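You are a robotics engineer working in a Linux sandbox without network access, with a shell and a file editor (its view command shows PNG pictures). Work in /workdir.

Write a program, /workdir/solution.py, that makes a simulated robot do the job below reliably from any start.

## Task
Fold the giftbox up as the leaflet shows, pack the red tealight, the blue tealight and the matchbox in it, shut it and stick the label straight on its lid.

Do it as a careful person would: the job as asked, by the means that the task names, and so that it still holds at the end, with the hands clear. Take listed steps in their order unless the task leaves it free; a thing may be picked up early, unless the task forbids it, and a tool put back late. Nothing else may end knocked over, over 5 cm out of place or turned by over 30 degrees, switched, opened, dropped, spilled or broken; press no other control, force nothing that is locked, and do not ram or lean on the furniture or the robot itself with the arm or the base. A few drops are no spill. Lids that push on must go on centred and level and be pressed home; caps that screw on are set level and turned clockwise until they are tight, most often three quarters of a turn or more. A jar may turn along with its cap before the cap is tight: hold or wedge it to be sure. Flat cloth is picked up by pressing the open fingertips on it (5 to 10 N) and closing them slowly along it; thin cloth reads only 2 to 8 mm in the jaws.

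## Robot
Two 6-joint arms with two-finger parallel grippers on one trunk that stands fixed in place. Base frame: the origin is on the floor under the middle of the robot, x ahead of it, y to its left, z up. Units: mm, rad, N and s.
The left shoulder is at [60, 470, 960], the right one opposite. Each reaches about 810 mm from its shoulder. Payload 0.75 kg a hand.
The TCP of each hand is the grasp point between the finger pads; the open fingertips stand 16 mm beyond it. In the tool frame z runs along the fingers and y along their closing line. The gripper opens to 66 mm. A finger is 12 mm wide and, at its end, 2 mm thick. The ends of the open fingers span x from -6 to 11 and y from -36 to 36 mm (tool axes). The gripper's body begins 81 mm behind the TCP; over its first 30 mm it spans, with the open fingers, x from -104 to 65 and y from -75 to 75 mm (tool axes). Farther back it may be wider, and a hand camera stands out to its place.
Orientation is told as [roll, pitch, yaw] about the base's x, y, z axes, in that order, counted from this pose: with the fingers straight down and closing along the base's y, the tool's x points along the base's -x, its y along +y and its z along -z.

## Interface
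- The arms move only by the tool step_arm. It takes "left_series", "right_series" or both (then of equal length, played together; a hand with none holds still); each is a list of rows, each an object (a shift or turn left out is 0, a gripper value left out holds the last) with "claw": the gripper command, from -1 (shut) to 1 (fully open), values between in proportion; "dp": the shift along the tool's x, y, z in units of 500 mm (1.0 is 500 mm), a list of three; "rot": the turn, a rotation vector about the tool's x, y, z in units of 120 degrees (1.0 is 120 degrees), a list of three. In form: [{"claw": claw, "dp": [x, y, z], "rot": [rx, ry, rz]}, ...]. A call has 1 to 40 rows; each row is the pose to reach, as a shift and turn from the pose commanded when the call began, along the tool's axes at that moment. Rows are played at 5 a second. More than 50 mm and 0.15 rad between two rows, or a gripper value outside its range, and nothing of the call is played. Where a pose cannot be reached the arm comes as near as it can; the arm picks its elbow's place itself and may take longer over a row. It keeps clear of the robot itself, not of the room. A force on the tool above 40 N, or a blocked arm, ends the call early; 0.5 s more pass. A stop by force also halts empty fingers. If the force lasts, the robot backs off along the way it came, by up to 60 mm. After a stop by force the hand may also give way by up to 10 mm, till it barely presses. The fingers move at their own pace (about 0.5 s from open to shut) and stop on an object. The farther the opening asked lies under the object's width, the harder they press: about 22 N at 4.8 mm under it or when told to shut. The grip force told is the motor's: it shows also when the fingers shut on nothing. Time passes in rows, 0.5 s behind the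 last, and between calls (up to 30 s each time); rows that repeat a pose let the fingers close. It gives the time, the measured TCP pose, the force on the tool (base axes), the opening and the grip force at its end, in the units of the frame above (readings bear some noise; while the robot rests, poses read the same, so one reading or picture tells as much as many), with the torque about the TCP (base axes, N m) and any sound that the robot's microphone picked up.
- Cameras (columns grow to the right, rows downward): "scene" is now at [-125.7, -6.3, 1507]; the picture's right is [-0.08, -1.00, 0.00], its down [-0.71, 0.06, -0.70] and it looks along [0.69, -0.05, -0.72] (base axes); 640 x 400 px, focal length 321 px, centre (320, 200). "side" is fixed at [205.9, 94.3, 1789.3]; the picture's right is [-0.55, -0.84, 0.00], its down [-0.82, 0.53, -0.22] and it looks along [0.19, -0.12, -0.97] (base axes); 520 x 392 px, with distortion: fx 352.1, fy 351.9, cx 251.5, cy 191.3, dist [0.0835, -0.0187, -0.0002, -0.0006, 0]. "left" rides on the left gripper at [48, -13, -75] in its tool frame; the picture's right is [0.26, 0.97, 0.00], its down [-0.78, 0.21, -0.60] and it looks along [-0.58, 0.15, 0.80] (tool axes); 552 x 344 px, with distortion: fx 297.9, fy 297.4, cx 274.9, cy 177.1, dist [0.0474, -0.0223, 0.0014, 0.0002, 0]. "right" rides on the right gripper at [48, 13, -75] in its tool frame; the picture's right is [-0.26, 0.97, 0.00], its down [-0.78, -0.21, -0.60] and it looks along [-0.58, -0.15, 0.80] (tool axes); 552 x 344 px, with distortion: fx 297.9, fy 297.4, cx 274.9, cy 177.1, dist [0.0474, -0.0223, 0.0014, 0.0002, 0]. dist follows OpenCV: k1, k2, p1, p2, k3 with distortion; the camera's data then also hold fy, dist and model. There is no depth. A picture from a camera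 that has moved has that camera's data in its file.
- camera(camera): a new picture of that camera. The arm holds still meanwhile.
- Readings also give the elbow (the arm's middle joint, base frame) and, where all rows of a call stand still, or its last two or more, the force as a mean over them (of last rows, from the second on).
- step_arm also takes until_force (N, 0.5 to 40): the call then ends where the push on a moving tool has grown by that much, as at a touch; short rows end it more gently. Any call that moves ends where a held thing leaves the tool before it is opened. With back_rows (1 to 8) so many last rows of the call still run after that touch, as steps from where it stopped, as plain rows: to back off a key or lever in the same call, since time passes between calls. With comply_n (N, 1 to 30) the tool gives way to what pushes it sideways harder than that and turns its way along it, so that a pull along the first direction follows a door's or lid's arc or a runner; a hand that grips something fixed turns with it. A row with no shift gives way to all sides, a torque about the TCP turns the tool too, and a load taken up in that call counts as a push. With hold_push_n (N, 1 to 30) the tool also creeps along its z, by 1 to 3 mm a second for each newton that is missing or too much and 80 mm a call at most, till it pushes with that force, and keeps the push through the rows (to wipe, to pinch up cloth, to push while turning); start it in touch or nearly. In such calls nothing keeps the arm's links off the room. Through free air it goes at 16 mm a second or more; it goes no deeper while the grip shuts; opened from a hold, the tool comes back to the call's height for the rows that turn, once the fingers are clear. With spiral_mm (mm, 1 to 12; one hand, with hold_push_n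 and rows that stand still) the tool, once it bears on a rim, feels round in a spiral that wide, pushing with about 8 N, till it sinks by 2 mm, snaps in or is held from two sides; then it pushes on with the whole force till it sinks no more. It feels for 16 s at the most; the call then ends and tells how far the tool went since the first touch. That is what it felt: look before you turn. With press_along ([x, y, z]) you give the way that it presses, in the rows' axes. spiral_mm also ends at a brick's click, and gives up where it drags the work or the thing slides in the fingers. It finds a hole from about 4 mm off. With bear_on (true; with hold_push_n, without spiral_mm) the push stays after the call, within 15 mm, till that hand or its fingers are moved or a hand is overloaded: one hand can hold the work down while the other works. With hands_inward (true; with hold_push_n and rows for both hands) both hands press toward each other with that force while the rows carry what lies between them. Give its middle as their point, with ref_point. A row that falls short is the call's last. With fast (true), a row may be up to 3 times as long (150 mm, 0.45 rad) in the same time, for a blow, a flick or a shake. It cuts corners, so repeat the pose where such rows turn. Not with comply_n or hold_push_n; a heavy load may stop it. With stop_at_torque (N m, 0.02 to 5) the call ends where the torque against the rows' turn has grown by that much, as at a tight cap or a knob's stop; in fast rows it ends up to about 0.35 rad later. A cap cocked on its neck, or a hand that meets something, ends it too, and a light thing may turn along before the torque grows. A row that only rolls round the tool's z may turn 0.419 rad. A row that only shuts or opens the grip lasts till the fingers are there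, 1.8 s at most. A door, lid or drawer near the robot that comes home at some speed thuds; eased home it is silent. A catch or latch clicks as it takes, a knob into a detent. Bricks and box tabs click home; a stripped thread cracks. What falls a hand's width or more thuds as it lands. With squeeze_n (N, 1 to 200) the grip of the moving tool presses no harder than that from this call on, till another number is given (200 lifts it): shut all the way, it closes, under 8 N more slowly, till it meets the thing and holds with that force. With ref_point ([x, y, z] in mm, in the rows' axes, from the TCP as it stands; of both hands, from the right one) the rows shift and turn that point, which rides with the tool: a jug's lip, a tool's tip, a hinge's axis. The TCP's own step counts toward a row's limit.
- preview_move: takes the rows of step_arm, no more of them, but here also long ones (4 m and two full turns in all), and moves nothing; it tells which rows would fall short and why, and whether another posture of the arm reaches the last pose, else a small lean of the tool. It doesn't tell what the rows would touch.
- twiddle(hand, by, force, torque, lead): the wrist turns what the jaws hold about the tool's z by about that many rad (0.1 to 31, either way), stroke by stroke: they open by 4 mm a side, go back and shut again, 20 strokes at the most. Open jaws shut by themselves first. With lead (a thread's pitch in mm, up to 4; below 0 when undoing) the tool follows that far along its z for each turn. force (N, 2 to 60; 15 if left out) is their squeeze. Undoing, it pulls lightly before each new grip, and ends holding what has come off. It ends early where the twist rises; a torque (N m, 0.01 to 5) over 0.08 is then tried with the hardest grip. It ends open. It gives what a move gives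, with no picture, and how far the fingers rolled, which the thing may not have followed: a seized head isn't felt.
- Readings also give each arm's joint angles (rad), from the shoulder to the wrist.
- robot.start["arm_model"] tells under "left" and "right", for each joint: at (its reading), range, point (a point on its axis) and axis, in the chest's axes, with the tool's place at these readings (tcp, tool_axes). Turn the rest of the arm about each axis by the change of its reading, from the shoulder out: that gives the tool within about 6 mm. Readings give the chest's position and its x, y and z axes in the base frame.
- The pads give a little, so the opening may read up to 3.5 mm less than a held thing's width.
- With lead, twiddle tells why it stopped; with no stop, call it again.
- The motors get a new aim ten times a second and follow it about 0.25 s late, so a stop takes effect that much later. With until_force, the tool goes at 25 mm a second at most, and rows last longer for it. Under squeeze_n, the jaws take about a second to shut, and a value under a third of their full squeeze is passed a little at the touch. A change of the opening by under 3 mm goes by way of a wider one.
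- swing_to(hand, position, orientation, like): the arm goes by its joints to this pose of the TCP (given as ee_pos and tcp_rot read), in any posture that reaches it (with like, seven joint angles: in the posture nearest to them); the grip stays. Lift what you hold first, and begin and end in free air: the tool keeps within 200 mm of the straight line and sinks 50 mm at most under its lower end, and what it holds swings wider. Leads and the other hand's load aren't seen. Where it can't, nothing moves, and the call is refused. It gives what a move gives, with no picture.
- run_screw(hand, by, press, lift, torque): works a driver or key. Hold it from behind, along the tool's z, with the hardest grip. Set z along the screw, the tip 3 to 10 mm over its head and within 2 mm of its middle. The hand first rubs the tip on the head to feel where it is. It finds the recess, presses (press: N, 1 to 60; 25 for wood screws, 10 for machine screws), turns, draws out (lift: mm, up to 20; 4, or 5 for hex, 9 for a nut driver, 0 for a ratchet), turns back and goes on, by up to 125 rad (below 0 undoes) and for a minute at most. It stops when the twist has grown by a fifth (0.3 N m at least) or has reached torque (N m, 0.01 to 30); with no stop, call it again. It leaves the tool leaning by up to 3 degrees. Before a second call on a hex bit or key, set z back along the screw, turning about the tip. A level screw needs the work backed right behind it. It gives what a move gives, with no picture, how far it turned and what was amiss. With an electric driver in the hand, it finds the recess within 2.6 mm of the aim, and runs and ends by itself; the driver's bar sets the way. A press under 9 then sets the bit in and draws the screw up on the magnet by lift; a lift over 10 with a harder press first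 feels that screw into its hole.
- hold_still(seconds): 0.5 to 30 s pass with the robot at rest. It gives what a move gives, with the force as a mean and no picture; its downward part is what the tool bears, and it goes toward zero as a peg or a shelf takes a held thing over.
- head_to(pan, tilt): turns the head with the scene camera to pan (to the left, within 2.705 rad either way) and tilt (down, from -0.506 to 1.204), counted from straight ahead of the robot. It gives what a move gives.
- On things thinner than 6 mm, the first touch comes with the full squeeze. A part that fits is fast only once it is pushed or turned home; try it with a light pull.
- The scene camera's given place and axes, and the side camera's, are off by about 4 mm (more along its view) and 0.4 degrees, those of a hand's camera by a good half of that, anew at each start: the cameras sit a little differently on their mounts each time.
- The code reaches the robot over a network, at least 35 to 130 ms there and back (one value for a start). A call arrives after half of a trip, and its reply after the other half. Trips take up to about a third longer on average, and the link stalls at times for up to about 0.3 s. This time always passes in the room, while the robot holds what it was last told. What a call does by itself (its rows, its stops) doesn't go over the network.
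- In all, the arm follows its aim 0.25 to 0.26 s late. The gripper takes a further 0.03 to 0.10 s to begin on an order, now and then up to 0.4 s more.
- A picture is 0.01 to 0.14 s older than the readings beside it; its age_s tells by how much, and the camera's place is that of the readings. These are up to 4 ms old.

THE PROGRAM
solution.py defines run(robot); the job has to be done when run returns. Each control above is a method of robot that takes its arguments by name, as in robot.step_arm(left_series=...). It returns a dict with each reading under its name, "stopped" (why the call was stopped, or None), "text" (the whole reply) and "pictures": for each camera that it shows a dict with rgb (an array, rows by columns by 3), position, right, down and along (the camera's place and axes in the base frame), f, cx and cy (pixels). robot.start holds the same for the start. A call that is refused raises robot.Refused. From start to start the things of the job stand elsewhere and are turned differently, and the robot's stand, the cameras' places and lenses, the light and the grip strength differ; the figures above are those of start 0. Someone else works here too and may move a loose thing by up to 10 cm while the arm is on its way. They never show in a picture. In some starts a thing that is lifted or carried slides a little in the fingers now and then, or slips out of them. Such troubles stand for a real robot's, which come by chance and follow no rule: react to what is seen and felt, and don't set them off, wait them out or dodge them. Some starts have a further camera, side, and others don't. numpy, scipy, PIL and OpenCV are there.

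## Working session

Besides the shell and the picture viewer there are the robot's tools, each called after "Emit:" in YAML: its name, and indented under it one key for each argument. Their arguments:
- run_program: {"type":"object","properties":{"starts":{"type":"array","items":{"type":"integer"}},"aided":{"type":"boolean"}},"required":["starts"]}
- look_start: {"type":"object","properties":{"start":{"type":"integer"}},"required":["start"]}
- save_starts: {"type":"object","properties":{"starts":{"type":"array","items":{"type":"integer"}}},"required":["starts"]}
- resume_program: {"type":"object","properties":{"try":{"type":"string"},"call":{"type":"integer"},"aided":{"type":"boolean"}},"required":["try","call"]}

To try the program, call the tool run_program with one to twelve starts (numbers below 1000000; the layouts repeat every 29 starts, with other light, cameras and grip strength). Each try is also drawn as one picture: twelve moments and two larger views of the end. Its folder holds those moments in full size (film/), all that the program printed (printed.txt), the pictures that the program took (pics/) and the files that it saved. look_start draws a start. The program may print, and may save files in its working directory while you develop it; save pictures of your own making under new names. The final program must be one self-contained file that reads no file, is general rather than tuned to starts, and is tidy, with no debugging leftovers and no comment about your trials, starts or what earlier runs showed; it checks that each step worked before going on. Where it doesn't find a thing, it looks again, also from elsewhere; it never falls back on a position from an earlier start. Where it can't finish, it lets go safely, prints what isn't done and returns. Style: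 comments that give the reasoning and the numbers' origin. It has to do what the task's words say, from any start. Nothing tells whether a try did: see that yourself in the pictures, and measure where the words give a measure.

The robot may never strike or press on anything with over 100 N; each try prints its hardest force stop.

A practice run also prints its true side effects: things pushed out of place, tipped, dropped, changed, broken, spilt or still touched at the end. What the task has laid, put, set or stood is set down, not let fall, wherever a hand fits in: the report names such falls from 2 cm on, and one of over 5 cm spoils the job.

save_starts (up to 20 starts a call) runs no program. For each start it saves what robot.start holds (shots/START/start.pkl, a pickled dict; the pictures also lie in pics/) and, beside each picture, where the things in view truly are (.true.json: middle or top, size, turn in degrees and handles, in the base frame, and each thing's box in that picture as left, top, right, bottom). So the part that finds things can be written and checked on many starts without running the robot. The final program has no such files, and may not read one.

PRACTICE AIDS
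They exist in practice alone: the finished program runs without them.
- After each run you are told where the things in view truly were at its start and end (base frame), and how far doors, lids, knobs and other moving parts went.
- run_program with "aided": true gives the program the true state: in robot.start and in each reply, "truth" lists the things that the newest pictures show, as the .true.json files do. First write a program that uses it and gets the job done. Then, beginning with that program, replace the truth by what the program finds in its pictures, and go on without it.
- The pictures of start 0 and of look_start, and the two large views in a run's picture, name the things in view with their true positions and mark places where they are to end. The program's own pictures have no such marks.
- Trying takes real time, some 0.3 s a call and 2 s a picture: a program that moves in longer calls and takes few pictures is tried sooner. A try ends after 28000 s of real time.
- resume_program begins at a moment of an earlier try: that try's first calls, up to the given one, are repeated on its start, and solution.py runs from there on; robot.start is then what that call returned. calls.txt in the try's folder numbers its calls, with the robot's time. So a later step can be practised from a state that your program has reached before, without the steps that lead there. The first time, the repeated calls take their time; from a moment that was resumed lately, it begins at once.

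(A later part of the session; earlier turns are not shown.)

```bash
cd /workdir/dev; cat p4_shapes.py p5_strokes.py devlib.py
```

```text
# ---------------------------------------------------------------- the box's geometry
# Box axes: X to the right, Y toward the lid, Z up, from the middle of the floor panel, on the mat.
# Outlines and creases (mm) are measured on the flat blank. The card is 2 mm thick and folds about
# its middle; a positive angle folds a panel toward the side that lies up.

CARD = 2.0


def both_sides(half):
    return half + [(-x, y) for x, y in half[::-1]]


def blank_panels():
    """name: (the panel it hangs on, a point of its crease, the way it points from there, outline)."""
    ear = [(113.5, 48), (151, 48), (155.5, 52), (155.5, 75.5), (132, 90.2), (113.5, 91.5)]
    panels = {
        "floor": (None, (0, 0), (0, 1), both_sides([(116, -46), (116, 46)])),
        "front": ("floor", (0, -46), (0, -1), both_sides([(113.3, -46), (113.3, -93)])),
        "back": ("floor", (0, 46), (0, 1), both_sides([(113.3, 46), (113.3, 93)])),
        "lid": ("back", (0, 92.5), (0, 1), both_sides([(108, 92.5), (108, 183)])),
        "tuck": ("lid", (0, 183), (0, 1), both_sides([(104, 183), (104, 207), (101, 214), (97, 219.5),
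                                                      (92, 223), (85, 225)]))}
    for s in (-1, 1):
        for name, parent, x, outline in (
                ("outer", "floor", 116, [(116, -47), (163, -47), (163, 47), (116, 47)]),
                ("top", ("outer", s), 163, [(163, -44), (168, -44), (168, 44), (163, 44)]),
                ("inner", ("top", s), 168, [(168, -44), (213.4, -40.8), (213.4, 40.8), (168, 44)]),
                ("front ear", "front", 113.5, [(x, -y) for x, y in ear]),
                ("back ear", "back", 113.5, ear),
                ("wing", "lid", 107.5, [(107.5, 95), (118, 98), (128, 105.5), (137.5, 117), (147, 133.5),
                                        (147, 165), (107.5, 178.8)])):
            panels[name, s] = (parent, (s * x, 0), (s, 0), [(s * x, y) for x, y in outline])
    return panels


PANELS = blank_panels()


def panel_poses(angles, box=np.eye(4)):
    """For each panel, the motion that takes it from the flat blank to these angles (degrees)."""
    poses = {}
    for name, (parent, point, way, _) in PANELS.items():
        pivot = np.array([*point, CARD / 2])
        R = turn(angles.get(name, 0) * DEG * np.array([way[1], -way[0], 0.0]))
        poses[name] = (box if parent is None else poses[parent]) @ frame(R, pivot - R @ pivot)
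    return poses


def along_outline(outline, step):
    """Points at most `step` apart round an outline."""
    corners = np.array(outline, float)
    return np.vstack([np.linspace(a, b, int(np.ceil(np.linalg.norm(b - a) / step)), endpoint=False)
                      for a, b in zip(corners, np.roll(corners, -1, 0))])


def panel_points(outline, step=7.0):
    """Points in a panel's middle plane: close together on its rim, a grid within."""
    corners = np.array(outline, np.float32)
    low, high = corners.min(0), corners.max(0)
    grid = [(x, y) for x in np.arange(low[0] + step / 2, high[0], step) for y in np.arange(low[1] + step / 2, high[1], step)
            if cv2.pointPolygonTest(corners, (float(x), float(y)), True) > 2]
    flat = np.vstack([along_outline(outline, 3.0), np.reshape(grid, (-1, 2))])
    return np.c_[flat, np.full(len(flat), CARD / 2)]


PANEL_POINTS = {name: panel_points(panel[3]) for name, panel in PANELS.items()}


# ---------------------------------------------------------------- the hand's geometry
# Convex parts in tool axes (mm), from the robot's description and the hand's look in the cameras.

def block(xs, ys, zs):
    return np.array([(x, y, z) for x in xs for y in ys for z in zs], float)


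class Convex:
    def __init__(self, corners):
        self.corners = np.asarray(corners, float)
        self.planes = np.unique(ConvexHull(self.corners).equations.round(5), axis=0).astype(np.float32)

    def distance(self, points):
        """How far points lie outside (never more than truly); below zero inside."""
        return (self.planes[:, :3] @ points.T + self.planes[:, 3:]).max(0)


# The finger on the +y side when shut, by its cross-sections; the other is its mirror image.
FINGER = Convex(np.vstack([block((-1, 8.5), (0, 2), [16]), block((-19, 19), (3.5, 22), [-35]),
                           block((-28, 28), (5, 26), [-55, -80])]))
BODY = {hand: [Convex(block((-30, 30), (-76, 76), (-103, -77))),                    # the fingers' rail
               Convex(block((-35, 32), (-38, 38), (-215, -100))),                   # motor and wrist
               Convex(block((-112, -25), (-28, 28), (-143, -96))),                  # the big camera
               Convex(block((25, 67), 13 * MIRROR[hand] + np.array([-13, 13]), (-98, -72)))]
        for hand in HANDS}


def finger_distance(points, opening):
    folded = points.copy()
    folded[:, 1] = np.abs(folded[:, 1]) - opening / 2
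    return FINGER.distance(folded)


def body_distance(hand, points):
    return np.min([part.distance(points) for part in BODY[hand]], 0)


def hand_corners(hand, opening):
    finger = FINGER.corners + [0, opening / 2, 0]
    return np.vstack([finger, finger * [1, -1, 1]] + [part.corners for part in BODY[hand]])


# ---------------------------------------------------------------- placing a finger on a panel

def orient(lean_x, lean_y, spin):
    """Tool axes in box axes: the hand leans toward +X and +Y and is spun about itself (degrees).

    With no spin the jaws close along X and the big camera is on the side of the lid.
    """
    return turn(np.array([-lean_y, lean_x, 0.0]) * DEG) @ rz(spin * DEG) @ np.array([[0, -1, 0], [-1, 0, 0], [0, 0, -1.0]])


def lean_of(R):
    """The inverse of orient."""
    tilt = np.cross([0, 0, 1], -R[:, 2])
    tilt *= np.arccos(np.clip(-R[2, 2], -1, 1)) / max(np.linalg.norm(tilt), 1e-9)
    rest = turn(-tilt) @ R @ orient(0, 0, 0).T
    return np.array([tilt[1], -tilt[0], np.arctan2(rest[1, 0], rest[0, 0])]) / DEG


def tip_of(opening=0, finger=0):
    """Middle of the end of the finger on the tool's +y (1) or -y (-1) side, or of both (0)."""
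    return TIP + [0, finger * (opening / 2 + 1), 0]


def tip_at(point, lean, opening=0, finger=0):
    R = orient(*lean)
    return frame(R, np.asarray(point, float) - R @ tip_of(opening, finger))


def claw_for(opening):
    return opening / 33 - 1                  # the jaws open to 66 mm


def touch(pose, name, spot, lean, opening=0, finger=0, side=-1):
    """The tool pose at which a finger just touches a panel near `spot` (a point of the flat blank).

    `side` is -1 for the face that lay on the mat, 1 for the other. The fingers are wedges, so the
    flank may meet the panel's rim before the end meets its face.
    """
    away = side * pose[:3, 2]
    T = tip_at(apply(pose, [*spot, CARD / 2 + side]), lean, opening, finger)
    way = T[:3, :3].T @ away
    back = 4.5 * abs(way[0]) + (1 if finger else 2) * abs(way[1])       # half the size of the end
    rim = along_outline(PANELS[name][3], 2.0)
    rim = apply(inverse(T) @ pose, np.c_[rim, np.full(len(rim), CARD / 2 + side)])
    for s in (finger,) if finger else (-1, 1):
        rate = -FINGER.planes[:, :3] @ (way * [1, s, 1]) + 1e-6
        reach = -(FINGER.planes[:, :3] @ (rim * [1, s, 1] - [0, opening / 2, 0]).T + FINGER.planes[:, 3:]) / rate[:, None]
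        leaves, enters = reach[rate > 0].min(0), reach[rate < 0].max(0)
        back = max(back, leaves[leaves > enters].max(initial=0))
    return shifted(T, away * back)


def lean_at(leans, angle):
    """The lean at an angle of a stroke, from a table {angle: lean}."""
    return np.array([np.interp(angle, list(leans), column) for column in zip(*leans.values())])


import pickle, time
np.set_printoptions(linewidth=200,suppress=True,precision=1)
SHORT={'giftbox ':'','right ':'R','left ':'L',' wall':'','outer':'out','inner':'in','front':'f','back':'b',' ear':'ear','lid wing':'wing',' flap':''}
def short(n):
    for a,b in SHORT.items(): n=n.replace(a,b)
    return n
def tstate(r):
    o=[]
    for t in r.get('truth',[]):
        if t['name']=='giftbox': o.append('box %s %.0f t%s'%(np.array(t['centre']).astype(int),t['yaw'],t['tilt']))
        elif 'now' in t and abs(t['now'])>0.35: o.append(('%s %.0f' if abs(t['now'])>9 else '%s %.1f')%(short(t['name']),t['now']))
    return ', '.join(sorted(o))
class DevRig(Worker):
    def __init__(s,robot): s.log=[]; s.n=0; s.truth={short(t['name']):dict(t,n=0) for t in robot.start.get('truth',[])}; super().__init__(robot)
    def call(s,name,**k):
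        r=super().call(name,**k); s.n+=1
        s.log.append(dict(name=name,n=s.n,r={a:b for a,b in r.items() if a!='pictures'}))
        for t in r.get('truth',[]): s.truth[short(t['name'])]=t; t['n']=s.n
        if name=='camera': pickle.dump(dict(cam=k['camera'],pic=r['pictures'][k['camera']],arms=s.arms,head=s.head_error,truth=s.truth,box=s.box),open('view_%03d.pkl'%s.n,'wb'))
        if r['stopped']: print('   STOP',s.n,r['stopped'][:110])
        for l in r['text'].split('\n'):
            if l.split(':')[0].replace('left_','').replace('right_','') not in('time_s','ee_pos','tcp_rot','contact_force','torque','opening','grasp_force','joint angles','elbow','chest position','chest axes','head pan, tilt','mean force','taken','stops so far') and 'joints allow' not in l and not l.startswith('stopped'): print('   TEXT',s.n,l[:160])
        return r
    def pic(s,*cams):
        for c in cams: r=s.call('camera',camera=c)
        return r
    def show(s,tag,B=None,hands=HANDS):
        o='%d %s t%.0f '%(s.n,tag,s.reply['time_s'])
        for h in hands:
            a=s.arms[h]; p=apply(a.pose,TIP); m=-s.miss(h); F=a.force
            if B is not None: p=apply(inverse(B),p); m=B[:3,:3].T@m; F=B[:3,:3].T@F
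            o+='%s%s e%s F%s o%.0f '%(h[0],p,m,np.round(F).astype(int),a.opening)
        print(o,'|',tstate(s.log[-1]['r'] if s.log else s.reply))
    def note(s,*w): print('  ',s.n,*w)
    def save(s,name='state'):
        d={k:v for k,v in s.__dict__.items() if k not in('robot','log','reply') and not callable(v)}
        pickle.dump(d,open('%s_%d.pkl'%(name,s.n),'wb')); print('SAVED',name,s.n)
    def load(s,path):
        s.__dict__.update(pickle.load(open(path,'rb')))
    def dump(s): pickle.dump(dict(log=s.log,start=s.robot.start),open('log.pkl','wb'))
def load_cal4(rig):
    C=pickle.load(open('/workdir/dev/cal4.pkl','rb'))
    for h,a in rig.arms.items():
        x=C[h]['x']; a.error=np.r_[x[:6]/200,x[12:15],x[15:17]/500,-x[19:23]/200*GS]; a.goal=a.pose
GS=-1
def aim(p,along,xdir,point=TIP):
    z=unit(along); x=unit(np.asarray(xdir,float)-z*np.dot(z,xdir)); R=np.column_stack([x,np.cross(z,x),z])
    return frame(R,np.asarray(p,float)-R@point)
def ang(g,name):
    for t in g.log[-1]['r'].get('truth',[]):
        if short(t['name'])==name: return t['now']
    return float('nan')
def boxframe(g,old=None):
    for t in (g.log[-1]['r'] if g.log else g.reply).get('truth',[]):
        if t['name']=='giftbox': return frame(rz(t['yaw']*DEG),(*t['centre'][:2],748))
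    return old
def sweep(g,B,hand,state,name,spot,angles,leans,opening,finger,force,speed=60,extra=(0,0,0),**opt):
    keys=[]
    for a in angles:
        P=panel_poses({**state,name:a})[name]; T=touch(P,name,spot,lean_at(leans,a),opening,finger)
        keys.append((B@T,claw_for(opening),B[:3,:3]@(P[:3,2]*(force(a) if callable(force) else force)+extra)))
    g.move({hand:keys},speed=speed,**opt); return keys
def pin(g,B,hand,xy,lean,force=22,opening=0,high=60):
    H=lambda z:B@tip_at((*xy,z),lean)
    g.move({hand:[(H(high),claw_for(opening)),H(13)]},free=True); g.settle([hand])
    g.move({hand:[H(4),(H(4),None,np.array([0,0,-force]))]},speed=30); return H
def flap_under(g,B,hand,Y):
    s=MIRROR[hand]; F=lambda x,y,z:B[:3,:3]@np.array([x,y,z],float)
    def P(x,z,roll=12,op=66): return B@aim((s*x,Y,z),(-s*np.sin(roll*DEG),0,-np.cos(roll*DEG)),(0,-1,0),np.array([4.5,-op/2*s,16.]))
    g.move({hand:[(P(220,40),1),P(220,10)]},free=True); g.settle([hand])
    N=6
    g.move({hand:[P(220,1),(P(220,1),1,F(0,0,-4)),(P(213,1),1,F(-s*2,0,-4)),(P(213,1),1,F(-s*N,0,-3)),(P(213,1),1,F(-s*N,0,-3))]},speed=20)
    g.move({hand:[(P(213,7),1,F(-s*N,0,0)),P(213,7),P(222,7)]},speed=20); g.show('lifted',B,[hand])
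    g.move({hand:[P(222,7,30),P(221,1,30),(P(220,1,30),1,F(0,0,-3))]},speed=60)
    g.move({hand:[(P(208,1,30),1,F(-2*s,0,-3))]},speed=20); g.show('under',B,[hand])
    return P
def overlay(model,view,reach=3,S=1.0,flip=False):
    im=cv2.resize(view.rgb.clip(0,255).astype(np.uint8)[:,:,::-1],None,fx=S,fy=S,interpolation=cv2.INTER_CUBIC)
    _,_,uv,_,backed=model.edges(view); m=model.match(view,reach); ok=(m.weight>0)&(abs(m.misses(model.poses()))<1.5)
    for p,b,o,e in zip(uv,backed,ok,m.expected):
        c=(128,128,128) if not e else ((255,255,0) if b else (0,255,255)) if o else ((255,0,0) if b else (0,0,255))
        cv2.circle(im,tuple(np.round(((p+.5)*S-.5)*8).astype(int)),8,c,-1,cv2.LINE_AA,3)
    return im[::-1,::-1].copy() if flip else im
def tile(ims,cols,out='/workdir/pics/a.png'):
    H=max(i.shape[0] for i in ims);W=max(i.shape[1] for i in ims); M=np.zeros((H*((len(ims)+cols-1)//cols),W*cols,3),np.uint8)
    for k,i in enumerate(ims): M[k//cols*H:k//cols*H+i.shape[0],k%cols*W:k%cols*W+i.shape[1]]=i
    cv2.imwrite(out,M)

import sys,types,copyreg
_m=types.ModuleType('devsol'); sys.modules['devsol']=_m
for _k,_v in list(globals().items()):
    if isinstance(_v,type) and _v.__module__==globals().get('__name__','builtins'): _v.__module__='devsol'; setattr(_m,_k,_v)
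def true_things(g):
    T=g.truth
    if 'label' in T: g.room.solids['feeder']=apply(frame(rz(T['label']['yaw']*DEG),(*T['label']['centre'][:2],MAT)),np.vstack([shell((-60,60),(-7,111),(0,75)),shell((-38,38),(-31,0),(70,77))]))
    for k in('red tealight','blue tealight','matchbox'):
        if k in T: g.room.solids[k]=shell((-25,25),(-25,25),(0,22))+[*T[k]['centre'][:2],MAT]
def grip(skew,Y,out=0,al=70,d=24):
    PT=panel_poses({('top',-1):10,('inner',-1):al-10})['inner',-1]
    u=PT[:3,:3]@[-np.cos(skew*DEG),np.sin(skew*DEG),0]; n=PT[:3,2]
    R=np.column_stack([np.cross(n,-u),n,-u]); R=R if R[1,0]<0 else R*[-1,-1,1]
    return frame(R,apply(PT,[-168-d,Y,1])+u*out-R@[4.5,0,12])
def roll(a,y,G,lift=0):
    p=np.array([0,y,1.]); R=rx(a*DEG); return frame(R,p-R@p+R@[0,0,lift])@G
def regrip(g,A,B):
    g.move({LEFT:[(A,claw_for(12)),A,A,B]},speed=100); g.settle([LEFT],1.5,2); g.move({LEFT:[(B,-1),B,B]}); g.show('regrip',g.box.frame,[LEFT])
def dpin(g,xy,lean,force=22,hand=RIGHT,opening=0):
    H=lambda z:g.box.frame@tip_at((*xy,z),mirrored(lean,MIRROR[hand]))
    g.travel(hand,H(22),claw_for(opening)); g.move({hand:[H(10)]},free=True); g.settle([hand])
    g.move({hand:[H(4),(H(4),None,np.array([0,0,-force]))]},speed=30); g.show('pin',g.box.frame,[hand])
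def unpin(g,hand=RIGHT):
    T=g.arms[hand].goal; g.move({hand:[T,shifted(T,[0,0,18])]},speed=60)
def skey(g,hand,crease,panel,spot,a,leans,opening=0,finger=0,off=0,push=0,inward=0,side=-1,dx=0):
    s=MIRROR[hand]; P=panel_poses({**g.box.angles,crease:a})[panel]; B=g.box.frame
    T=touch(P,panel,spot,mirrored(lean_at(leans,a),s),opening,finger*s,side)
    way=P[:3,:3]@[*PANELS[panel][2],0]
    return (B@shifted(T,side*P[:3,2]*off+[dx,0,0]),claw_for(opening),B[:3,:3]@(-side*P[:3,2]*push-way*inward))
def arc(a,b,step=8): return np.linspace(a,b,int(abs(b-a)/step)+2)[1:]
_cm=camera_mount
def camera_mount(hand,reply): return _cm(hand,reply) if hand in reply['pictures'] else None
def dgaps(g,hand,T,o,angles,name=None,finger=0):
    out={}; P=panel_poses(angles,g.box.frame); C={n:apply(P[n],PANEL_POINTS[n]) for n in P}
    C['other']=g.room.obstacles(hand,box=False,without=list(g.room.solids)); C.update(g.room.solids)
    for n,p in C.items():
        p=((p-T[:3,3])@T[:3,:3]).astype(np.float32); p=p[(np.abs(p-[-20,0,-100])<[115,100,140]).all(1)]
        if not len(p): continue
        d=body_distance(hand,p).min()
        if n!=name: d=min(d,finger_distance(p,o).min())
        elif finger: d=min(d,FINGER.distance(p*[1,-finger,1]-[0,o/2,0]).min())
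        out[n]=d-1
    pts=apply(T,hand_shell(hand,o)); out['deck']=np.max(pts[:,::2]-DECK,axis=1).min()-10; out['mat']=pts[:,2].min()-MAT
    out['strain']=10-10*strain(g.arms[hand],T)
    return out
def dstroke(g,hand,crease,panel,spot,angles,leans,opening=0,finger=0,push=0,speed=70,side=-1,tag=None,**opt):
    keys=[skey(g,hand,crease,panel,spot,a,leans,opening,finger,push=push,side=side) for a in angles]; worst={}
    for a,k in zip(angles,keys):
        for n,d in dgaps(g,hand,k[0],opening,{**g.box.angles,crease:a},panel,finger*MIRROR[hand]).items():
            if d<worst.get(n,(4,))[0]: worst[n]=(round(float(d)),round(a))
    r=g.move({hand:keys},speed=speed,**opt); g.box[crease]=angles[-1]
    g.show(tag or '%s %d'%(crease,angles[-1]),g.box.frame,[hand])
    if worst: print('      close',worst)
    return r
def tsync(g,*names):
    t=g.truth['giftbox']; g.box.place[:]=np.r_[np.array(t['centre'][:2])+g.offset[:2],(t['yaw']+g.offset[2])*DEG]
TN={'f':'front','b':'back','lid':'lid','tuck':'tuck'}
for _s,_c in((-1,'L'),(1,'R')):
    TN.update({_c+'out':('outer',_s),_c+'wall top':('top',_s),_c+'in':('inner',_s),_c+'fear':('front ear',_s),_c+'bear':('back ear',_s),_c+'wing':('wing',_s)})
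def async_(g):
    for k,n in TN.items():
        if k in g.truth and g.truth[k]['n']>=g.n-1: g.box[n]=g.truth[k]['now']
    for s in 'LR':
        for k,n,y in((s+'bear','back',46),(s+'fear','front',-46)):
            if k in g.truth and g.truth[k]['n']>=g.n-1 and g.truth[n[0]]['n']<g.n-1 and 'pivot' in g.truth[k]:
                ax=np.array(g.truth[k]['axis']); g.box[n]=np.degrees(np.arctan2(abs(ax[2]),np.sign(y)*ax[0]*np.sign(ax[2])))
def chain(s,outer,total,share=.3): return {('outer',s):outer,('top',s):total*share,('inner',s):total*(1-share)}
def sidehand(s,lean,skew,spin=0): return ry(s*lean*DEG)@rx(skew*DEG)@orient(0,0,s*spin)
def sidekey(s,outer,total,lean,opening,finger,d=28,Y=-8,skew=12,share=.3,off=0,out=0,spin=0):
    """finger: 0 pinch, +1 outer finger's pad edge on the outer face, -1 inner finger's"""
    P=panel_poses(chain(s,outer,total,share))['inner',s]; R=sidehand(s,lean,skew,spin); pt=apply(P,[s*(168+d+out),Y,1 if finger==0 else -off])
    ydir=np.sign(R[0,1]*s)
    T=frame(R,pt-R@(TIP+[np.sign(skew)*min(4,abs(skew)/3)*np.cos(spin*DEG),finger*ydir*opening/2,0]))
    if finger==1:   # the wall's end may meet the pad before the tip meets the wall
        gap=(apply(inverse(T),apply(P,[s*213.4,Y,0]))[1]*ydir-opening/2)
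        if gap>0: T=shifted(T,R[:,1]*ydir*gap)
    return T
def dkeys(g,hand,items,touching,speed=60,tag='',**opt):
    """items: (T in box frame, opening, angles[, push])"""
    worst={}; B=g.box.frame
    for k,it in enumerate(items):
        for n,d in dgaps(g,hand,B@it[0],max(it[1],0),{**g.box.angles,**it[2]}).items():
            if n not in touching and d<worst.get(n,(9,))[0]: worst[n]=(round(float(d)),k)
    r=g.move({hand:[(B@it[0],claw_for(it[1]),B[:3,:3]@np.array(it[3],float) if len(it)>3 else None) for it in items]},speed=speed,**opt)
    for n,a in items[-1][2].items(): g.box[n]=a
    g.show(tag,B,[hand])
    if worst: print('      close',worst)
    return r
_ts=tstate
def only(*keys):
    global tstate
    tstate=lambda r:', '.join(x for x in _ts(r).split(', ') if x.startswith(keys))
def padkey(s,outer,total,lean,opening,e,Y=0,skew=0,share=.5,end=215):
    """outer finger's pad touching the flap's end e from the tip"""
    P=panel_poses(chain(s,outer,total,share))['inner',s]; R=sidehand(s,lean,skew); ydir=np.sign(R[0,1]*s)
    return frame(R,apply(P,[s*end,Y,0])-R@(TIP+[0,ydir*(opening/2+.07*e),-e]))
def dear(g,hand,name,y,leans,top=142,hold=10):
    s=MIRROR[hand]; n=(name,s); S=(n,n,(s*146,y)); B=g.box.frame; F=lambda x,y,z:B[:3,:3]@np.array([x,y,z],float)
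    g.travel(hand,shifted(skey(g,hand,*S,0,leans,off=8)[0],F(s*25,0,15)),-1); g.move({hand:[skey(g,hand,*S,0,leans,off=8)]},free=True); g.settle([hand])
    dstroke(g,hand,*S,arc(0,top),leans,speed=80)
    g.call('hold_still',seconds=hold)
    dstroke(g,hand,*S,arc(top,65),leans,speed=100); g.box[n]=86
    g.move({hand:[shifted(g.arms[hand].goal,F(s*15,0,50))]})
```

```bash
cd /workdir/dev; cat p6_sight.py p7_room.py p8_hands.py
```

```text
# ---------------------------------------------------------------- seeing

MAT = 748.0                              # height of the green board's top over the floor


def camera_pose(picture):
    axes = Rotation.from_matrix(np.array([picture["right"], picture["down"], picture["along"]]).T)
    return frame(axes.as_matrix(), picture["position"])


def sample(image, uv, border=0):
    """An image's values at the pixel positions uv (rows by columns by 2)."""
    return cv2.remap(image, uv.astype(np.float32), None, cv2.INTER_LINEAR, borderValue=border)


class View:
    """One picture, sorted by colour. `place()` gives the camera's pose by the present calibration.

    log(R B / G^2) hardly changes with light or colour cast: it is 0.35 on the pink card, -0.6 on
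    the green mat, 1.3 on the red tealight and 0 on all that is white, grey or black.
    """

    def __init__(self, picture, place):
        self.place = place
        self.lens = np.array([picture["f"], picture.get("fy", picture["f"])])
        self.centre = np.array([picture["cx"], picture["cy"]])
        self.dist = np.array(picture.get("dist", np.zeros(5)), float)
        self.rgb = cv2.GaussianBlur(picture["rgb"].astype(np.float32), (0, 0), 0.7)
        red, green, blue = np.log(self.rgb + 3).transpose(2, 0, 1)
        self.magenta, self.warmth = red + blue - 2 * green, red - blue
        least = np.interp(self.rgb[..., 0], [235, 250], [0.17, 0.06])                   # overexposed card pales
        self.card = (self.magenta > least) & (self.magenta < 0.8) & (self.rgb[..., 0] > 80)
        self.blind = (self.rgb.max(2) < 95) & (self.magenta > -0.25) & ~self.card       # robot, feeder
        self.slope = np.dstack([cv2.Sobel(self.rgb[..., 0], cv2.CV_32F, 1 - k, k) / 8 for k in (0, 1)])

    def pixels(self, points):
        """Where points, given in the camera's axes, show in the picture."""
        x, y = np.moveaxis(np.clip(points[..., :2] / np.maximum(points[..., 2:], 1), -1.6, 1.6), -1, 0)
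        k1, k2, p1, p2, k3 = self.dist
        r = np.minimum(x * x + y * y, 1.6)                  # the lens model holds within the picture only
        gain = 1 + r * (k1 + r * (k2 + r * k3))
        return np.stack([x * gain + 2 * p1 * x * y + p2 * (r + 2 * x * x),
                         y * gain + 2 * p2 * x * y + p1 * (r + 2 * y * y)], -1) * self.lens + self.centre

    def project(self, points):
        return self.pixels(apply(inverse(self.place()), points))

    def rays(self, uv):
        flat = cv2.undistortPoints(((uv - self.centre) / self.lens).reshape(-1, 1, 2), np.eye(3), self.dist)
        return np.c_[flat[:, 0], np.ones(len(flat))]

    def hide(self, solid):
        """Disregard what a convex solid (corners in the camera's axes) covers."""
        points = np.vstack([np.linspace(a, b, 8) for a in solid for b in solid])
        uv = self.pixels(points[points[:, 2] > 8])
        mask = cv2.fillConvexPoly(np.zeros(self.card.shape, np.uint8), cv2.convexHull(uv.astype(np.int32)), 1)
        mask = (cv2.dilate(mask, np.ones((13, 13), np.uint8)) > 0) & (self.rgb.max(2) < 125)
        self.blind |= mask
        self.card &= ~mask

    def find_edges(self, uv, normal, reach, fits):
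        """From each point, the way along its normal to the nearest edge that `fits` (nan if none).

        `fits` is given a function that samples an image so many pixels beyond the candidates.
        """
        steps = np.arange(-reach - 1, reach + 2)
        line = uv[:, None] + steps[:, None] * normal[:, None]
        slope = sample(self.slope, line)
        across = np.abs((slope * normal[:, None]).sum(2))
        good = (across > 0.8 * np.linalg.norm(slope, axis=2)) & (across > 1.5 + 0.012 * sample(self.rgb, line)[..., 0])
        good &= fits(lambda image, by, border=0: sample(image.astype(np.float32), line + by * normal[:, None], border))
        before, peak, after = across[:, :-2], across[:, 1:-1], across[:, 2:]
        good = good[:, 1:-1] & (peak > before) & (peak >= after)
        good &= peak > 0.4 * ndimage.maximum_filter1d(peak * good, 9, axis=1)
        exact = steps[1:-1] + 0.5 * (before - after) / np.minimum(before - 2 * peak + after, -1e-6)
        best = np.where(good, np.abs(exact), np.inf).argmin(1)
        rows = np.arange(len(uv))
        return np.where(good[rows, best], exact[rows, best], np.nan)

    def sight_planes(self, uv, normal):
        """Normals of the planes through the camera and the edges that run through uv."""
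        planes = np.cross(self.rays(uv), self.rays(uv + normal @ [[0, 1], [-1, 0]]))
        return planes * self.lens[0] / np.linalg.norm(planes[:, :2], axis=1)[:, None]


def rim_samples():
    """Points 4 mm apart on all panels' rims: the panel's number, the point, the way outward."""
    rows = []
    for number, (_, _, _, outline) in enumerate(PANELS.values()):
        corners = np.array(outline, float)
        for a, b in zip(corners, np.roll(corners, -1, 0)):
            count = int(np.linalg.norm(b - a) / 4)
            outward = unit([b[1] - a[1], a[0] - b[0]]) if count else np.zeros(2)
            outward *= np.sign(outward @ (a - corners.mean(0)))
            rows += [(number, *(a + (b - a) * (k + 0.5) / count), *outward) for k in range(count)]
    rows = np.array(rows)
    x, y = np.abs(rows[:, 1]), rows[:, 2]
    rows = rows[~((x < 13) & (y < -90)) & ~((x > 210) & (np.abs(y) < 13))]       # the thumb notch, the tabs
    flat = np.zeros(len(rows))
    return rows[:, 0].astype(int), np.c_[rows[:, 1:3], flat], np.c_[rows[:, 3:5], flat]


NAMES = list(PANELS)
RIM_PANEL, RIM_POINT, RIM_OUTWARD = rim_samples()
PANEL_SIDES = [ConvexHull(panel[3]).equations for panel in PANELS.values()]


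class Box:
    """The giftbox as last seen: `place` (x, y, yaw) on the mat and the angles of its creases."""

    def __init__(self, place):
        self.place = np.array(place, float)
        self.folds = np.zeros(len(NAMES))

    def __getitem__(self, name):
        return self.folds[NAMES.index(name)]

    def __setitem__(self, name, angle):
        self.folds[NAMES.index(name)] = angle

    @property
    def angles(self):
        return dict(zip(NAMES, self.folds))

    @property
    def frame(self):
        return frame(rz(self.place[2]), [*self.place[:2], MAT])

    def poses(self):
        return np.array(list(panel_poses(self.angles, self.frame).values()))

    def edges(self, view):
        """Rim points that the view can show: panel, point, pixel, normal, and if card lies behind."""
        poses = inverse(view.place()) @ self.poses()
        R, origin = poses[RIM_PANEL, :3, :3], poses[RIM_PANEL, :3, 3]
        point, outward = np.einsum("nij,nj->ni", R, RIM_POINT) + origin, np.einsum("nij,nj->ni", R, RIM_OUTWARD)
        along = np.cross(R[:, :, 2], outward)
        aside = np.cross(along, point)
        aside *= (np.sign((aside * outward).sum(1) + 1e-9) / np.linalg.norm(aside, axis=1))[:, None]
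        # Of the card's two faces, the one whose rim shows farther out makes the edge.
        upper = CARD * ((aside * R[:, :, 2]).sum(1) > 0)[:, None]
        point = point + upper * R[:, :, 2]
        uv = view.pixels(point)
        normal = (view.pixels(point + along) - uv) @ [[0, 1], [-1, 0]]
        length = np.linalg.norm(normal, axis=1)
        normal *= (np.sign(((view.pixels(point + aside) - uv) * normal).sum(1)) / np.maximum(length, 1e-9))[:, None]
        beyond = point + 2.5 * aside
        first = np.full(len(point), np.inf)                 # depth of the first card on the ray just beyond the rim
        for pose, sides in zip(poses, PANEL_SIDES):
            eye, ray = -pose[:3, 3] @ pose[:3, :3], beyond @ pose[:3, :3]
            share = (CARD / 2 - eye[2]) / np.where(np.abs(ray[:, 2]) < 1e-6, 1e-6, ray[:, 2])
            hit = ((eye[:2] + share[:, None] * ray[:, :2]) @ sides[:, :2].T + sides[:, 2]).max(1) < 0.5
            flush = np.abs(eye[2] + point @ pose[:3, 2] - CARD / 2) < 4      # the card runs on: no edge shows
            first = np.where(hit & (share > 0), np.minimum(first, share * point[:, 2] * ~flush), first)
        keep = (point[:, 2] > 30) & (first > point[:, 2] + 9) & (length * point[:, 2] > 0.25 * view.lens[0])
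        keep &= (uv > 5).all(1) & (uv < np.array(view.card.shape[::-1]) - 6).all(1)
        return RIM_PANEL[keep], (RIM_POINT + upper * [0, 0, 1])[keep], uv[keep], normal[keep], np.isfinite(first[keep])

    def match(self, view, reach):
        """Pair the rim points with edges in the picture."""
        panel, point, uv, normal, backed = self.edges(view)
        if not len(uv):
            return Match(view, panel, point, point, np.zeros(0), np.zeros(0), np.zeros(0, bool))

        def fits(at):
            return ((at(view.card, -2.5) > 0.6) & (at(view.blind, 3, 1) < 0.3)
                    & ((at(view.card, 2.5) > 0.5) == backed[:, None]))

        way = view.find_edges(uv, normal, reach, fits)
        hidden = sample(view.blind.astype(np.float32), uv[:, None] + np.array([[-3], [3]]) * normal[:, None]).max(1) > 0.3
        # Card against card shows only by shading, and by either face's rim: it counts for less.
        weight = np.where(backed, 0.3, 1.0)
        planes = view.sight_planes(uv + np.nan_to_num(way)[:, None] * normal, normal)
        return Match(view, panel, point, planes, weight * np.isfinite(way), weight * ~hidden, backed)


class Match:
    """Model points and the planes of sight that they should lie in."""

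    def __init__(self, view, panel, point, planes, weight, expected, backed):
        self.view, self.panel, self.point, self.planes = view, panel, point, planes
        self.weight, self.expected, self.backed = weight, expected, backed

    def misses(self, poses):
        """In pixels."""
        poses = (inverse(self.view.place()) @ poses)[self.panel]
        seen = np.einsum("nij,nj->ni", poses[:, :3, :3], self.point) + poses[:, :3, 3]
        return (seen * self.planes).sum(1) / seen[:, 2]


def fit(model, views, unknowns, reaches=(20, 12, 6, 4, 3)):
    """Adjust unknowns until the model's edges lie on the pictures' edges.

    An unknown is (array, expected value, spread); the array is changed in place, except where
    the spread is 0. Returns the last matches.
    """
    free = [(array, k, mean[k], spread[k]) for array, mean, spread in unknowns for k in np.flatnonzero(spread)]
    for reach in reaches:
        matches = [model.match(view, reach) for view in views]
        # Neighbouring points share their errors, so ten of them count as one of 1 px.
        weight = np.concatenate([match.weight for match in matches]) / 10

        def misses():
            poses = model.poses()
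            return np.concatenate([match.misses(poses) for match in matches])

        miss, slopes = misses(), []
        for array, k, _, spread in free:
            array[k] += 0.01 * spread
            slopes.append((misses() - miss) / 0.01)
            array[k] -= 0.01 * spread
        slopes = np.array(slopes)
        off, step = np.array([(array[k] - mean) / spread for array, k, mean, spread in free]), np.zeros(len(free))
        for scale in np.array([1, 0.5, 0.3, 0.3]) * reach:
            weighted = slopes * weight / (1 + ((miss + step @ slopes) / scale) ** 2)
            step = -np.linalg.solve(weighted @ slopes.T + np.eye(len(free)), weighted @ miss + off)
        for (array, k, _, spread), change in zip(free, step):
            array[k] += change * spread
    return matches


def agreement(model, matches, within=1.5):
    """The share of the edges that should show which do show where the model has them."""
    poses = model.poses()
    found = sum((match.weight * (np.abs(match.misses(poses)) < within)).sum() for match in matches)
    return found / max(sum(match.expected.sum() for match in matches), 10)


def from_above(view, image, height, x, y, border=0):
    """An image laid on the level plane at `height`: rows follow the base's x, columns its y."""
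    grid = np.stack(np.meshgrid(x, y, [height], indexing="ij"), -1)[:, :, 0]
    return sample(image.astype(np.float32), view.project(grid), border)


def find_blank(view):
    """The flat blank, by sliding its shape over the card-coloured part of the table, or None."""
    cell = 4.0
    x, y = np.arange(0, 900, cell), np.arange(-600, 600, cell)
    seen = from_above(view, np.where(view.card, 1, np.where(view.blind, 0, -1)), MAT + CARD, x, y)
    best = (0, None)
    for yaw in np.arange(-180, 180, 4) * DEG:
        shape = np.zeros((141, 141), np.float32)
        for _, _, _, outline in PANELS.values():
            cv2.fillConvexPoly(shape, np.rint(np.array(outline) @ rz(yaw)[1::-1, :2].T / cell + 70).astype(np.int32), 1)
        scores = cv2.matchTemplate(seen, 2 * shape - cv2.dilate(shape, np.ones((9, 9))), cv2.TM_CCORR) / shape.sum()
        row, column = np.unravel_index(scores.argmax(), scores.shape)
        if scores.max() > best[0]:
            best = (scores.max(), (x[row + 70], y[column + 70], yaw))
    if best[0] < 0.6:
        return None
    box = Box(best[1])
    fit(box, [view], [(box.place, box.place.copy(), np.array([10, 10, 5 * DEG]))], (6, 4, 3, 2))
    return box


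def hand_view(arm, picture):
    q = arm.q.copy()
    view = View(picture, lambda: arm.camera_at(q))
    finger = np.maximum(FINGER.corners, [-99, -99, -55]) + [0, arm.opening / 2, 0]
    for side in (1, -1):
        view.hide(apply(inverse(arm.mount), finger * [1, side, 1]))
    return view


def camera_mount(hand, reply):
    """The hand camera's pose in tool axes, as the robot tells it."""
    axes = Rotation.from_euler("xyz", reply[hand + "_tcp_rot"]).as_matrix() @ DOWN
    return frame(axes.T @ camera_pose(reply["pictures"][hand])[:3, :3], [47.8, 12.8 * MIRROR[hand], -74.4])


# ---------------------------------------------------------------- keeping clear of things

TABLE = MAT - 8                          # the board is 8 mm thick
DECK = np.array([180.0, 833.0])          # x and z of the front edge of the robot's own platform
LEAFLET_X = 720.0                        # the leaflet stands beyond this
FOREARM_RADIUS = 42.0


def shell(xs, ys, zs, step=12.0):
    """Points all over a block's faces."""
    axes = [np.linspace(a, b, int((b - a) / step) + 2) for a, b in (xs, ys, zs)]
    points = np.stack(np.meshgrid(*axes), -1).reshape(-1, 3)
    return points[((points == points.min(0)) | (points == points.max(0))).any(1)]


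BODY_SHELL = {hand: np.vstack([shell(*zip(part.corners.min(0), part.corners.max(0)), 20) for part in BODY[hand]])
              for hand in HANDS}
FINGER_SHELL = np.vstack([np.linspace(FINGER.corners[k], FINGER.corners[n], 6)
                          for k, n in ((0, 4), (1, 5), (2, 6), (3, 7), (4, 8), (5, 10), (6, 12), (7, 14))])


def hand_shell(hand, opening):
    finger = FINGER_SHELL + [0, opening / 2, 0]
    return np.vstack([finger, finger * [1, -1, 1], BODY_SHELL[hand]])


def segment_distance(points, a, b):
    share = np.clip((points - a) @ (b - a) / ((b - a) @ (b - a)), 0, 1)
    return np.linalg.norm(points - a - share[:, None] * (b - a), axis=1)


def strain(arm, T):
    """0 if the arm takes the pose with ease; grows as it nears a limit, to 1 at the limit and on."""
    q = arm.reading_for(T)
    short = np.linalg.norm(arm.pose_at(q)[:3, 3] - T[:3, 3])
    # A straight wrist (joint 5 at 0) or a stretched elbow (joint 3 at 2.94) makes the joints race.
    margins = np.r_[q - JOINT_MIN, JOINT_MAX - q, q[4] - 0.12, 2.75 - q[2], 2.4 - abs(q[3])]
    return max(0, 1 - (margins.min() - 0.08) / 0.15) + max(0, short - 1)


class Room:
    """What a hand could run into: the box, the things on the table, the robot's platform, the other arm."""

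    def __init__(self, arms):
        self.arms = arms
        self.box = None
        self.solids = {}                 # name: points on its surface

    def obstacles(self, hand, box=True, other=True, without=()):
        clouds = [points for name, points in self.solids.items() if name not in without]
        if box and self.box is not None:
            clouds += [apply(pose, PANEL_POINTS[name][::2]) for name, pose in zip(NAMES, self.box.poses())
                       if name not in without]
        if other:
            arm = self.arms[LEFT if hand == RIGHT else RIGHT]
            clouds.append(apply(arm.goal, hand_shell(arm.hand, 33 * (arm.claw + 1))))
            elbow, wrist, axes, _ = links(arm.hand, joints_for(arm.hand, arm.goal))
            ring = FOREARM_RADIUS * np.array([turn(axes[3] * k * np.pi / 4) @ axes[2] for k in range(8)])
            clouds.append((np.linspace(elbow, wrist + 30 * unit(wrist - elbow), 14)[:, None] + ring).reshape(-1, 3))
        return np.vstack(clouds + [np.zeros((1, 3))]).astype(np.float32)

    def gap(self, hand, T, opening, obstacles, ground=True):
        """The least distance (mm) of hand and forearm from the obstacles and the fixed surroundings."""
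        local = ((obstacles - T[:3, 3]) @ T[:3, :3]).astype(np.float32)
        near = local[(np.abs(local - [-20, 0, -100]) < [135, 120, 160]).all(1)]
        gaps = [40.0]
        if len(near):
            gaps += [finger_distance(near, opening).min(), body_distance(hand, near).min()]
        elbow, wrist, _, _ = links(hand, joints_for(hand, T))
        gaps.append(segment_distance(obstacles, elbow, wrist).min() - FOREARM_RADIUS)
        outside = hand_shell(hand, opening)
        points = apply(T, outside)
        gaps += [LEAFLET_X - points[:, 0].max(), (points[0 if ground else len(FINGER_SHELL) * 2:, 2] - MAT).min()]
        # The robot minds its platform by its readings, the hand meets it by its true pose.
        read = apply(forward(hand, self.arms[hand].reading_for(T)), outside)
        gaps.append(np.max(np.vstack([points, read])[:, ::2] - DECK, axis=1).min() - 10)
        return min(gaps)

    def route(self, hand, goal, opening, obstacles, margin=18.0):
        """Poses from where the hand is to the goal: away, across by the joints, and in."""
        arm = self.arms[hand]

        def cost(poses):
            gaps = np.array([self.gap(hand, T, opening, obstacles) for T in poses])
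            return (np.maximum(0, margin - gaps) ** 2).sum() + 300 * np.maximum(0, 2 - gaps).sum()

        def exits(T):
            found = []
            outward, up = np.array([0, -MIRROR[hand], 0]), np.array([0, 0, 1])
            for way in (0 * up, 40 * up, 90 * up, 160 * up, -50 * T[:3, 2], 70 * outward, 70 * outward + 60 * up,
                        -70 * T[:3, 2] + 70 * up, 130 * outward + 120 * up):
                count = int(np.linalg.norm(way) / 12) + 1
                poses = [shifted(T, way * k / count) for k in range(count + 1)]
                if not way.any() or strain(arm, poses[-1]) < 1:
                    found.append((cost(poses[1:]) * way.any() + 0.3 * np.linalg.norm(way), poses))
            return found

        def across(A, B):
            a, b = arm.reading_for(A), arm.reading_for(B)
            count = int(np.abs(b - a) @ [500, 450, 350, 150, 200, 80] / 25) + 2
            return [A] + [arm.pose_at(q) for q in np.linspace(a, b, count + 1)[1:-1]] + [B]

        direct = across(arm.goal, goal)
        if cost(direct[1:-1]) == 0:
            return direct
        best, entries = (np.inf, None), exits(goal)
        for ends, away, back in sorted(((a[0] + b[0], a[1], b[1]) for a in exits(arm.goal) for b in entries),
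                                       key=lambda choice: choice[0]):
            if ends >= best[0]:
                break
            middle = across(away[-1], back[-1])
            total = ends + cost(middle[1:-1]) + 2 * len(middle)
            if total < best[0]:
                best = (total, [away[-1]] + middle[1:-1] + [back[-1], goal])
        return best[1]


# ---------------------------------------------------------------- moving about and looking

class Unfinished(Exception):
    """The job cannot go on."""


def side_hand(side):
    return RIGHT if side > 0 else LEFT


def mirrored(lean, side):
    """Leans are written for the right hand on the box's right side."""
    return np.array([side * lean[0], lean[1], side * lean[2]], float)


AHEAD = rz(-90 * DEG)                    # box axes when its front faces the robot
AT_REST = (330, 360, MAT + 190), (15, 0, 20)        # fingertips (x, outward, z) and lean of an idle hand

# Fingertips (from the middle of the blank) and leans for calibrating: from high up to low down,
# with the turns of the wrist that the folding needs.
CALIBRATION = [((90, -30, 150), (10, 15, 0)), ((150, 0, 110), (10, 0, 85)), ((110, 50, 70), (15, 5, 170)),
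               ((100, 0, 50), (35, 5, 130)), ((90, 20, 50), (38, 12, 70)), ((110, -20, 45), (35, 10, 0)),
               ((120, 0, 45), (5, -18, -45)), ((150, -70, 50), (-8, 22, 25))]


class Worker(Rig):
    """The robot, with what it knows of the room."""

    def __init__(self, robot):
        super().__init__(robot)
        self.room = Room(self.arms)
        self.head_error = np.zeros(6)

    @property
    def box(self):
        return self.room.box

    def travel(self, hand, T, claw=None, speed=180, without=()):
        """Through free air to T; the jaws go to `claw` once the hand has drawn away."""
        arm = self.arms[hand]
        claw = arm.claw if claw is None else claw
        opening = 33 * (max(claw, arm.claw) + 1)
        keys = self.room.route(hand, T, opening, self.room.obstacles(hand, without=without))
        if arm.adrift:
            self.move({hand: [keys[0]]})
            self.swing(hand, keys[0])
        paths = [(arm.goal, arm.claw, np.zeros(3))]
        # Thin the keys out to rows of even pace.
        dense = [blend(A, B, (k + 1) / n) for A, B in zip([arm.goal] + keys, keys)
                 for n in [rows_between(A, B, 20)] for k in range(n)]
        away = rows_between(arm.goal, keys[0], 20)
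        for k, (pose, after) in enumerate(zip(dense, dense[1:] + [None])):
            if after is None or rows_between(paths[-1][0], after, speed) > 1 or k == away - 1:
                paths.append((pose, claw if k >= away else arm.claw, np.zeros(3)))
        return self.play({hand: paths[1:]}, free=True)

    def rest(self, hand):
        (x, y, z), lean = AT_REST
        side = MIRROR[hand]
        self.travel(hand, frame(AHEAD, (x, -side * y, z)) @ tip_at((0, 0, 0), mirrored(lean, side)), 1)

    def eased(self, hand, T, margin):
        """T, drawn toward the shoulder until it is in easy reach and raised until it is clear."""
        obstacles = self.room.obstacles(hand)
        for _ in range(25):
            if strain(self.arms[hand], T) > 0.3:
                T = shifted(T, 12 * unit((shoulder(hand) - T[:3, 3]) * [1, 1, 0]))
            elif self.room.gap(hand, T, 66, obstacles) < margin:
                T = shifted(T, [0, 0, 10])
        return T

    def view(self, camera):
        picture = self.call("camera", camera=camera)["pictures"][camera]
        if camera in HANDS:
            return hand_view(self.arms[camera], picture)
        given = camera_pose(picture)
        return View(picture, lambda: given @ frame(turn(self.head_error[:3]), self.head_error[3:]))

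    def calibrate(self, hand):
        """Learn the arm's errors from how the flat blank shows in its camera."""
        arm, side, views = self.arms[hand], MIRROR[hand], []
        middle = frame(AHEAD, apply(self.box.frame, [0, 66, 0]))
        for n, ((x, y, z), lean) in enumerate(CALIBRATION):
            T = middle @ tip_at((side * x, y, z), mirrored(lean, side))
            self.travel(hand, self.eased(hand, T, 35 if n < 2 else 20), 1)
            views.append(self.view(hand))
            reading = arm.reading_for(arm.goal)
            matches = fit(self.box, views, [(arm.error, 0 * arm.SPREAD, arm.SPREAD)],
                          (70, 50, 35, 25, 15, 8, 4) if n < 2 else (25, 12, 6, 4))
            arm.goal = arm.pose_at(reading)
            self.note("cal", hand, n, "%.2f" % agreement(self.box, matches[-1:]))
        return agreement(self.box, matches)

    def note(self, *words):
        pass
```

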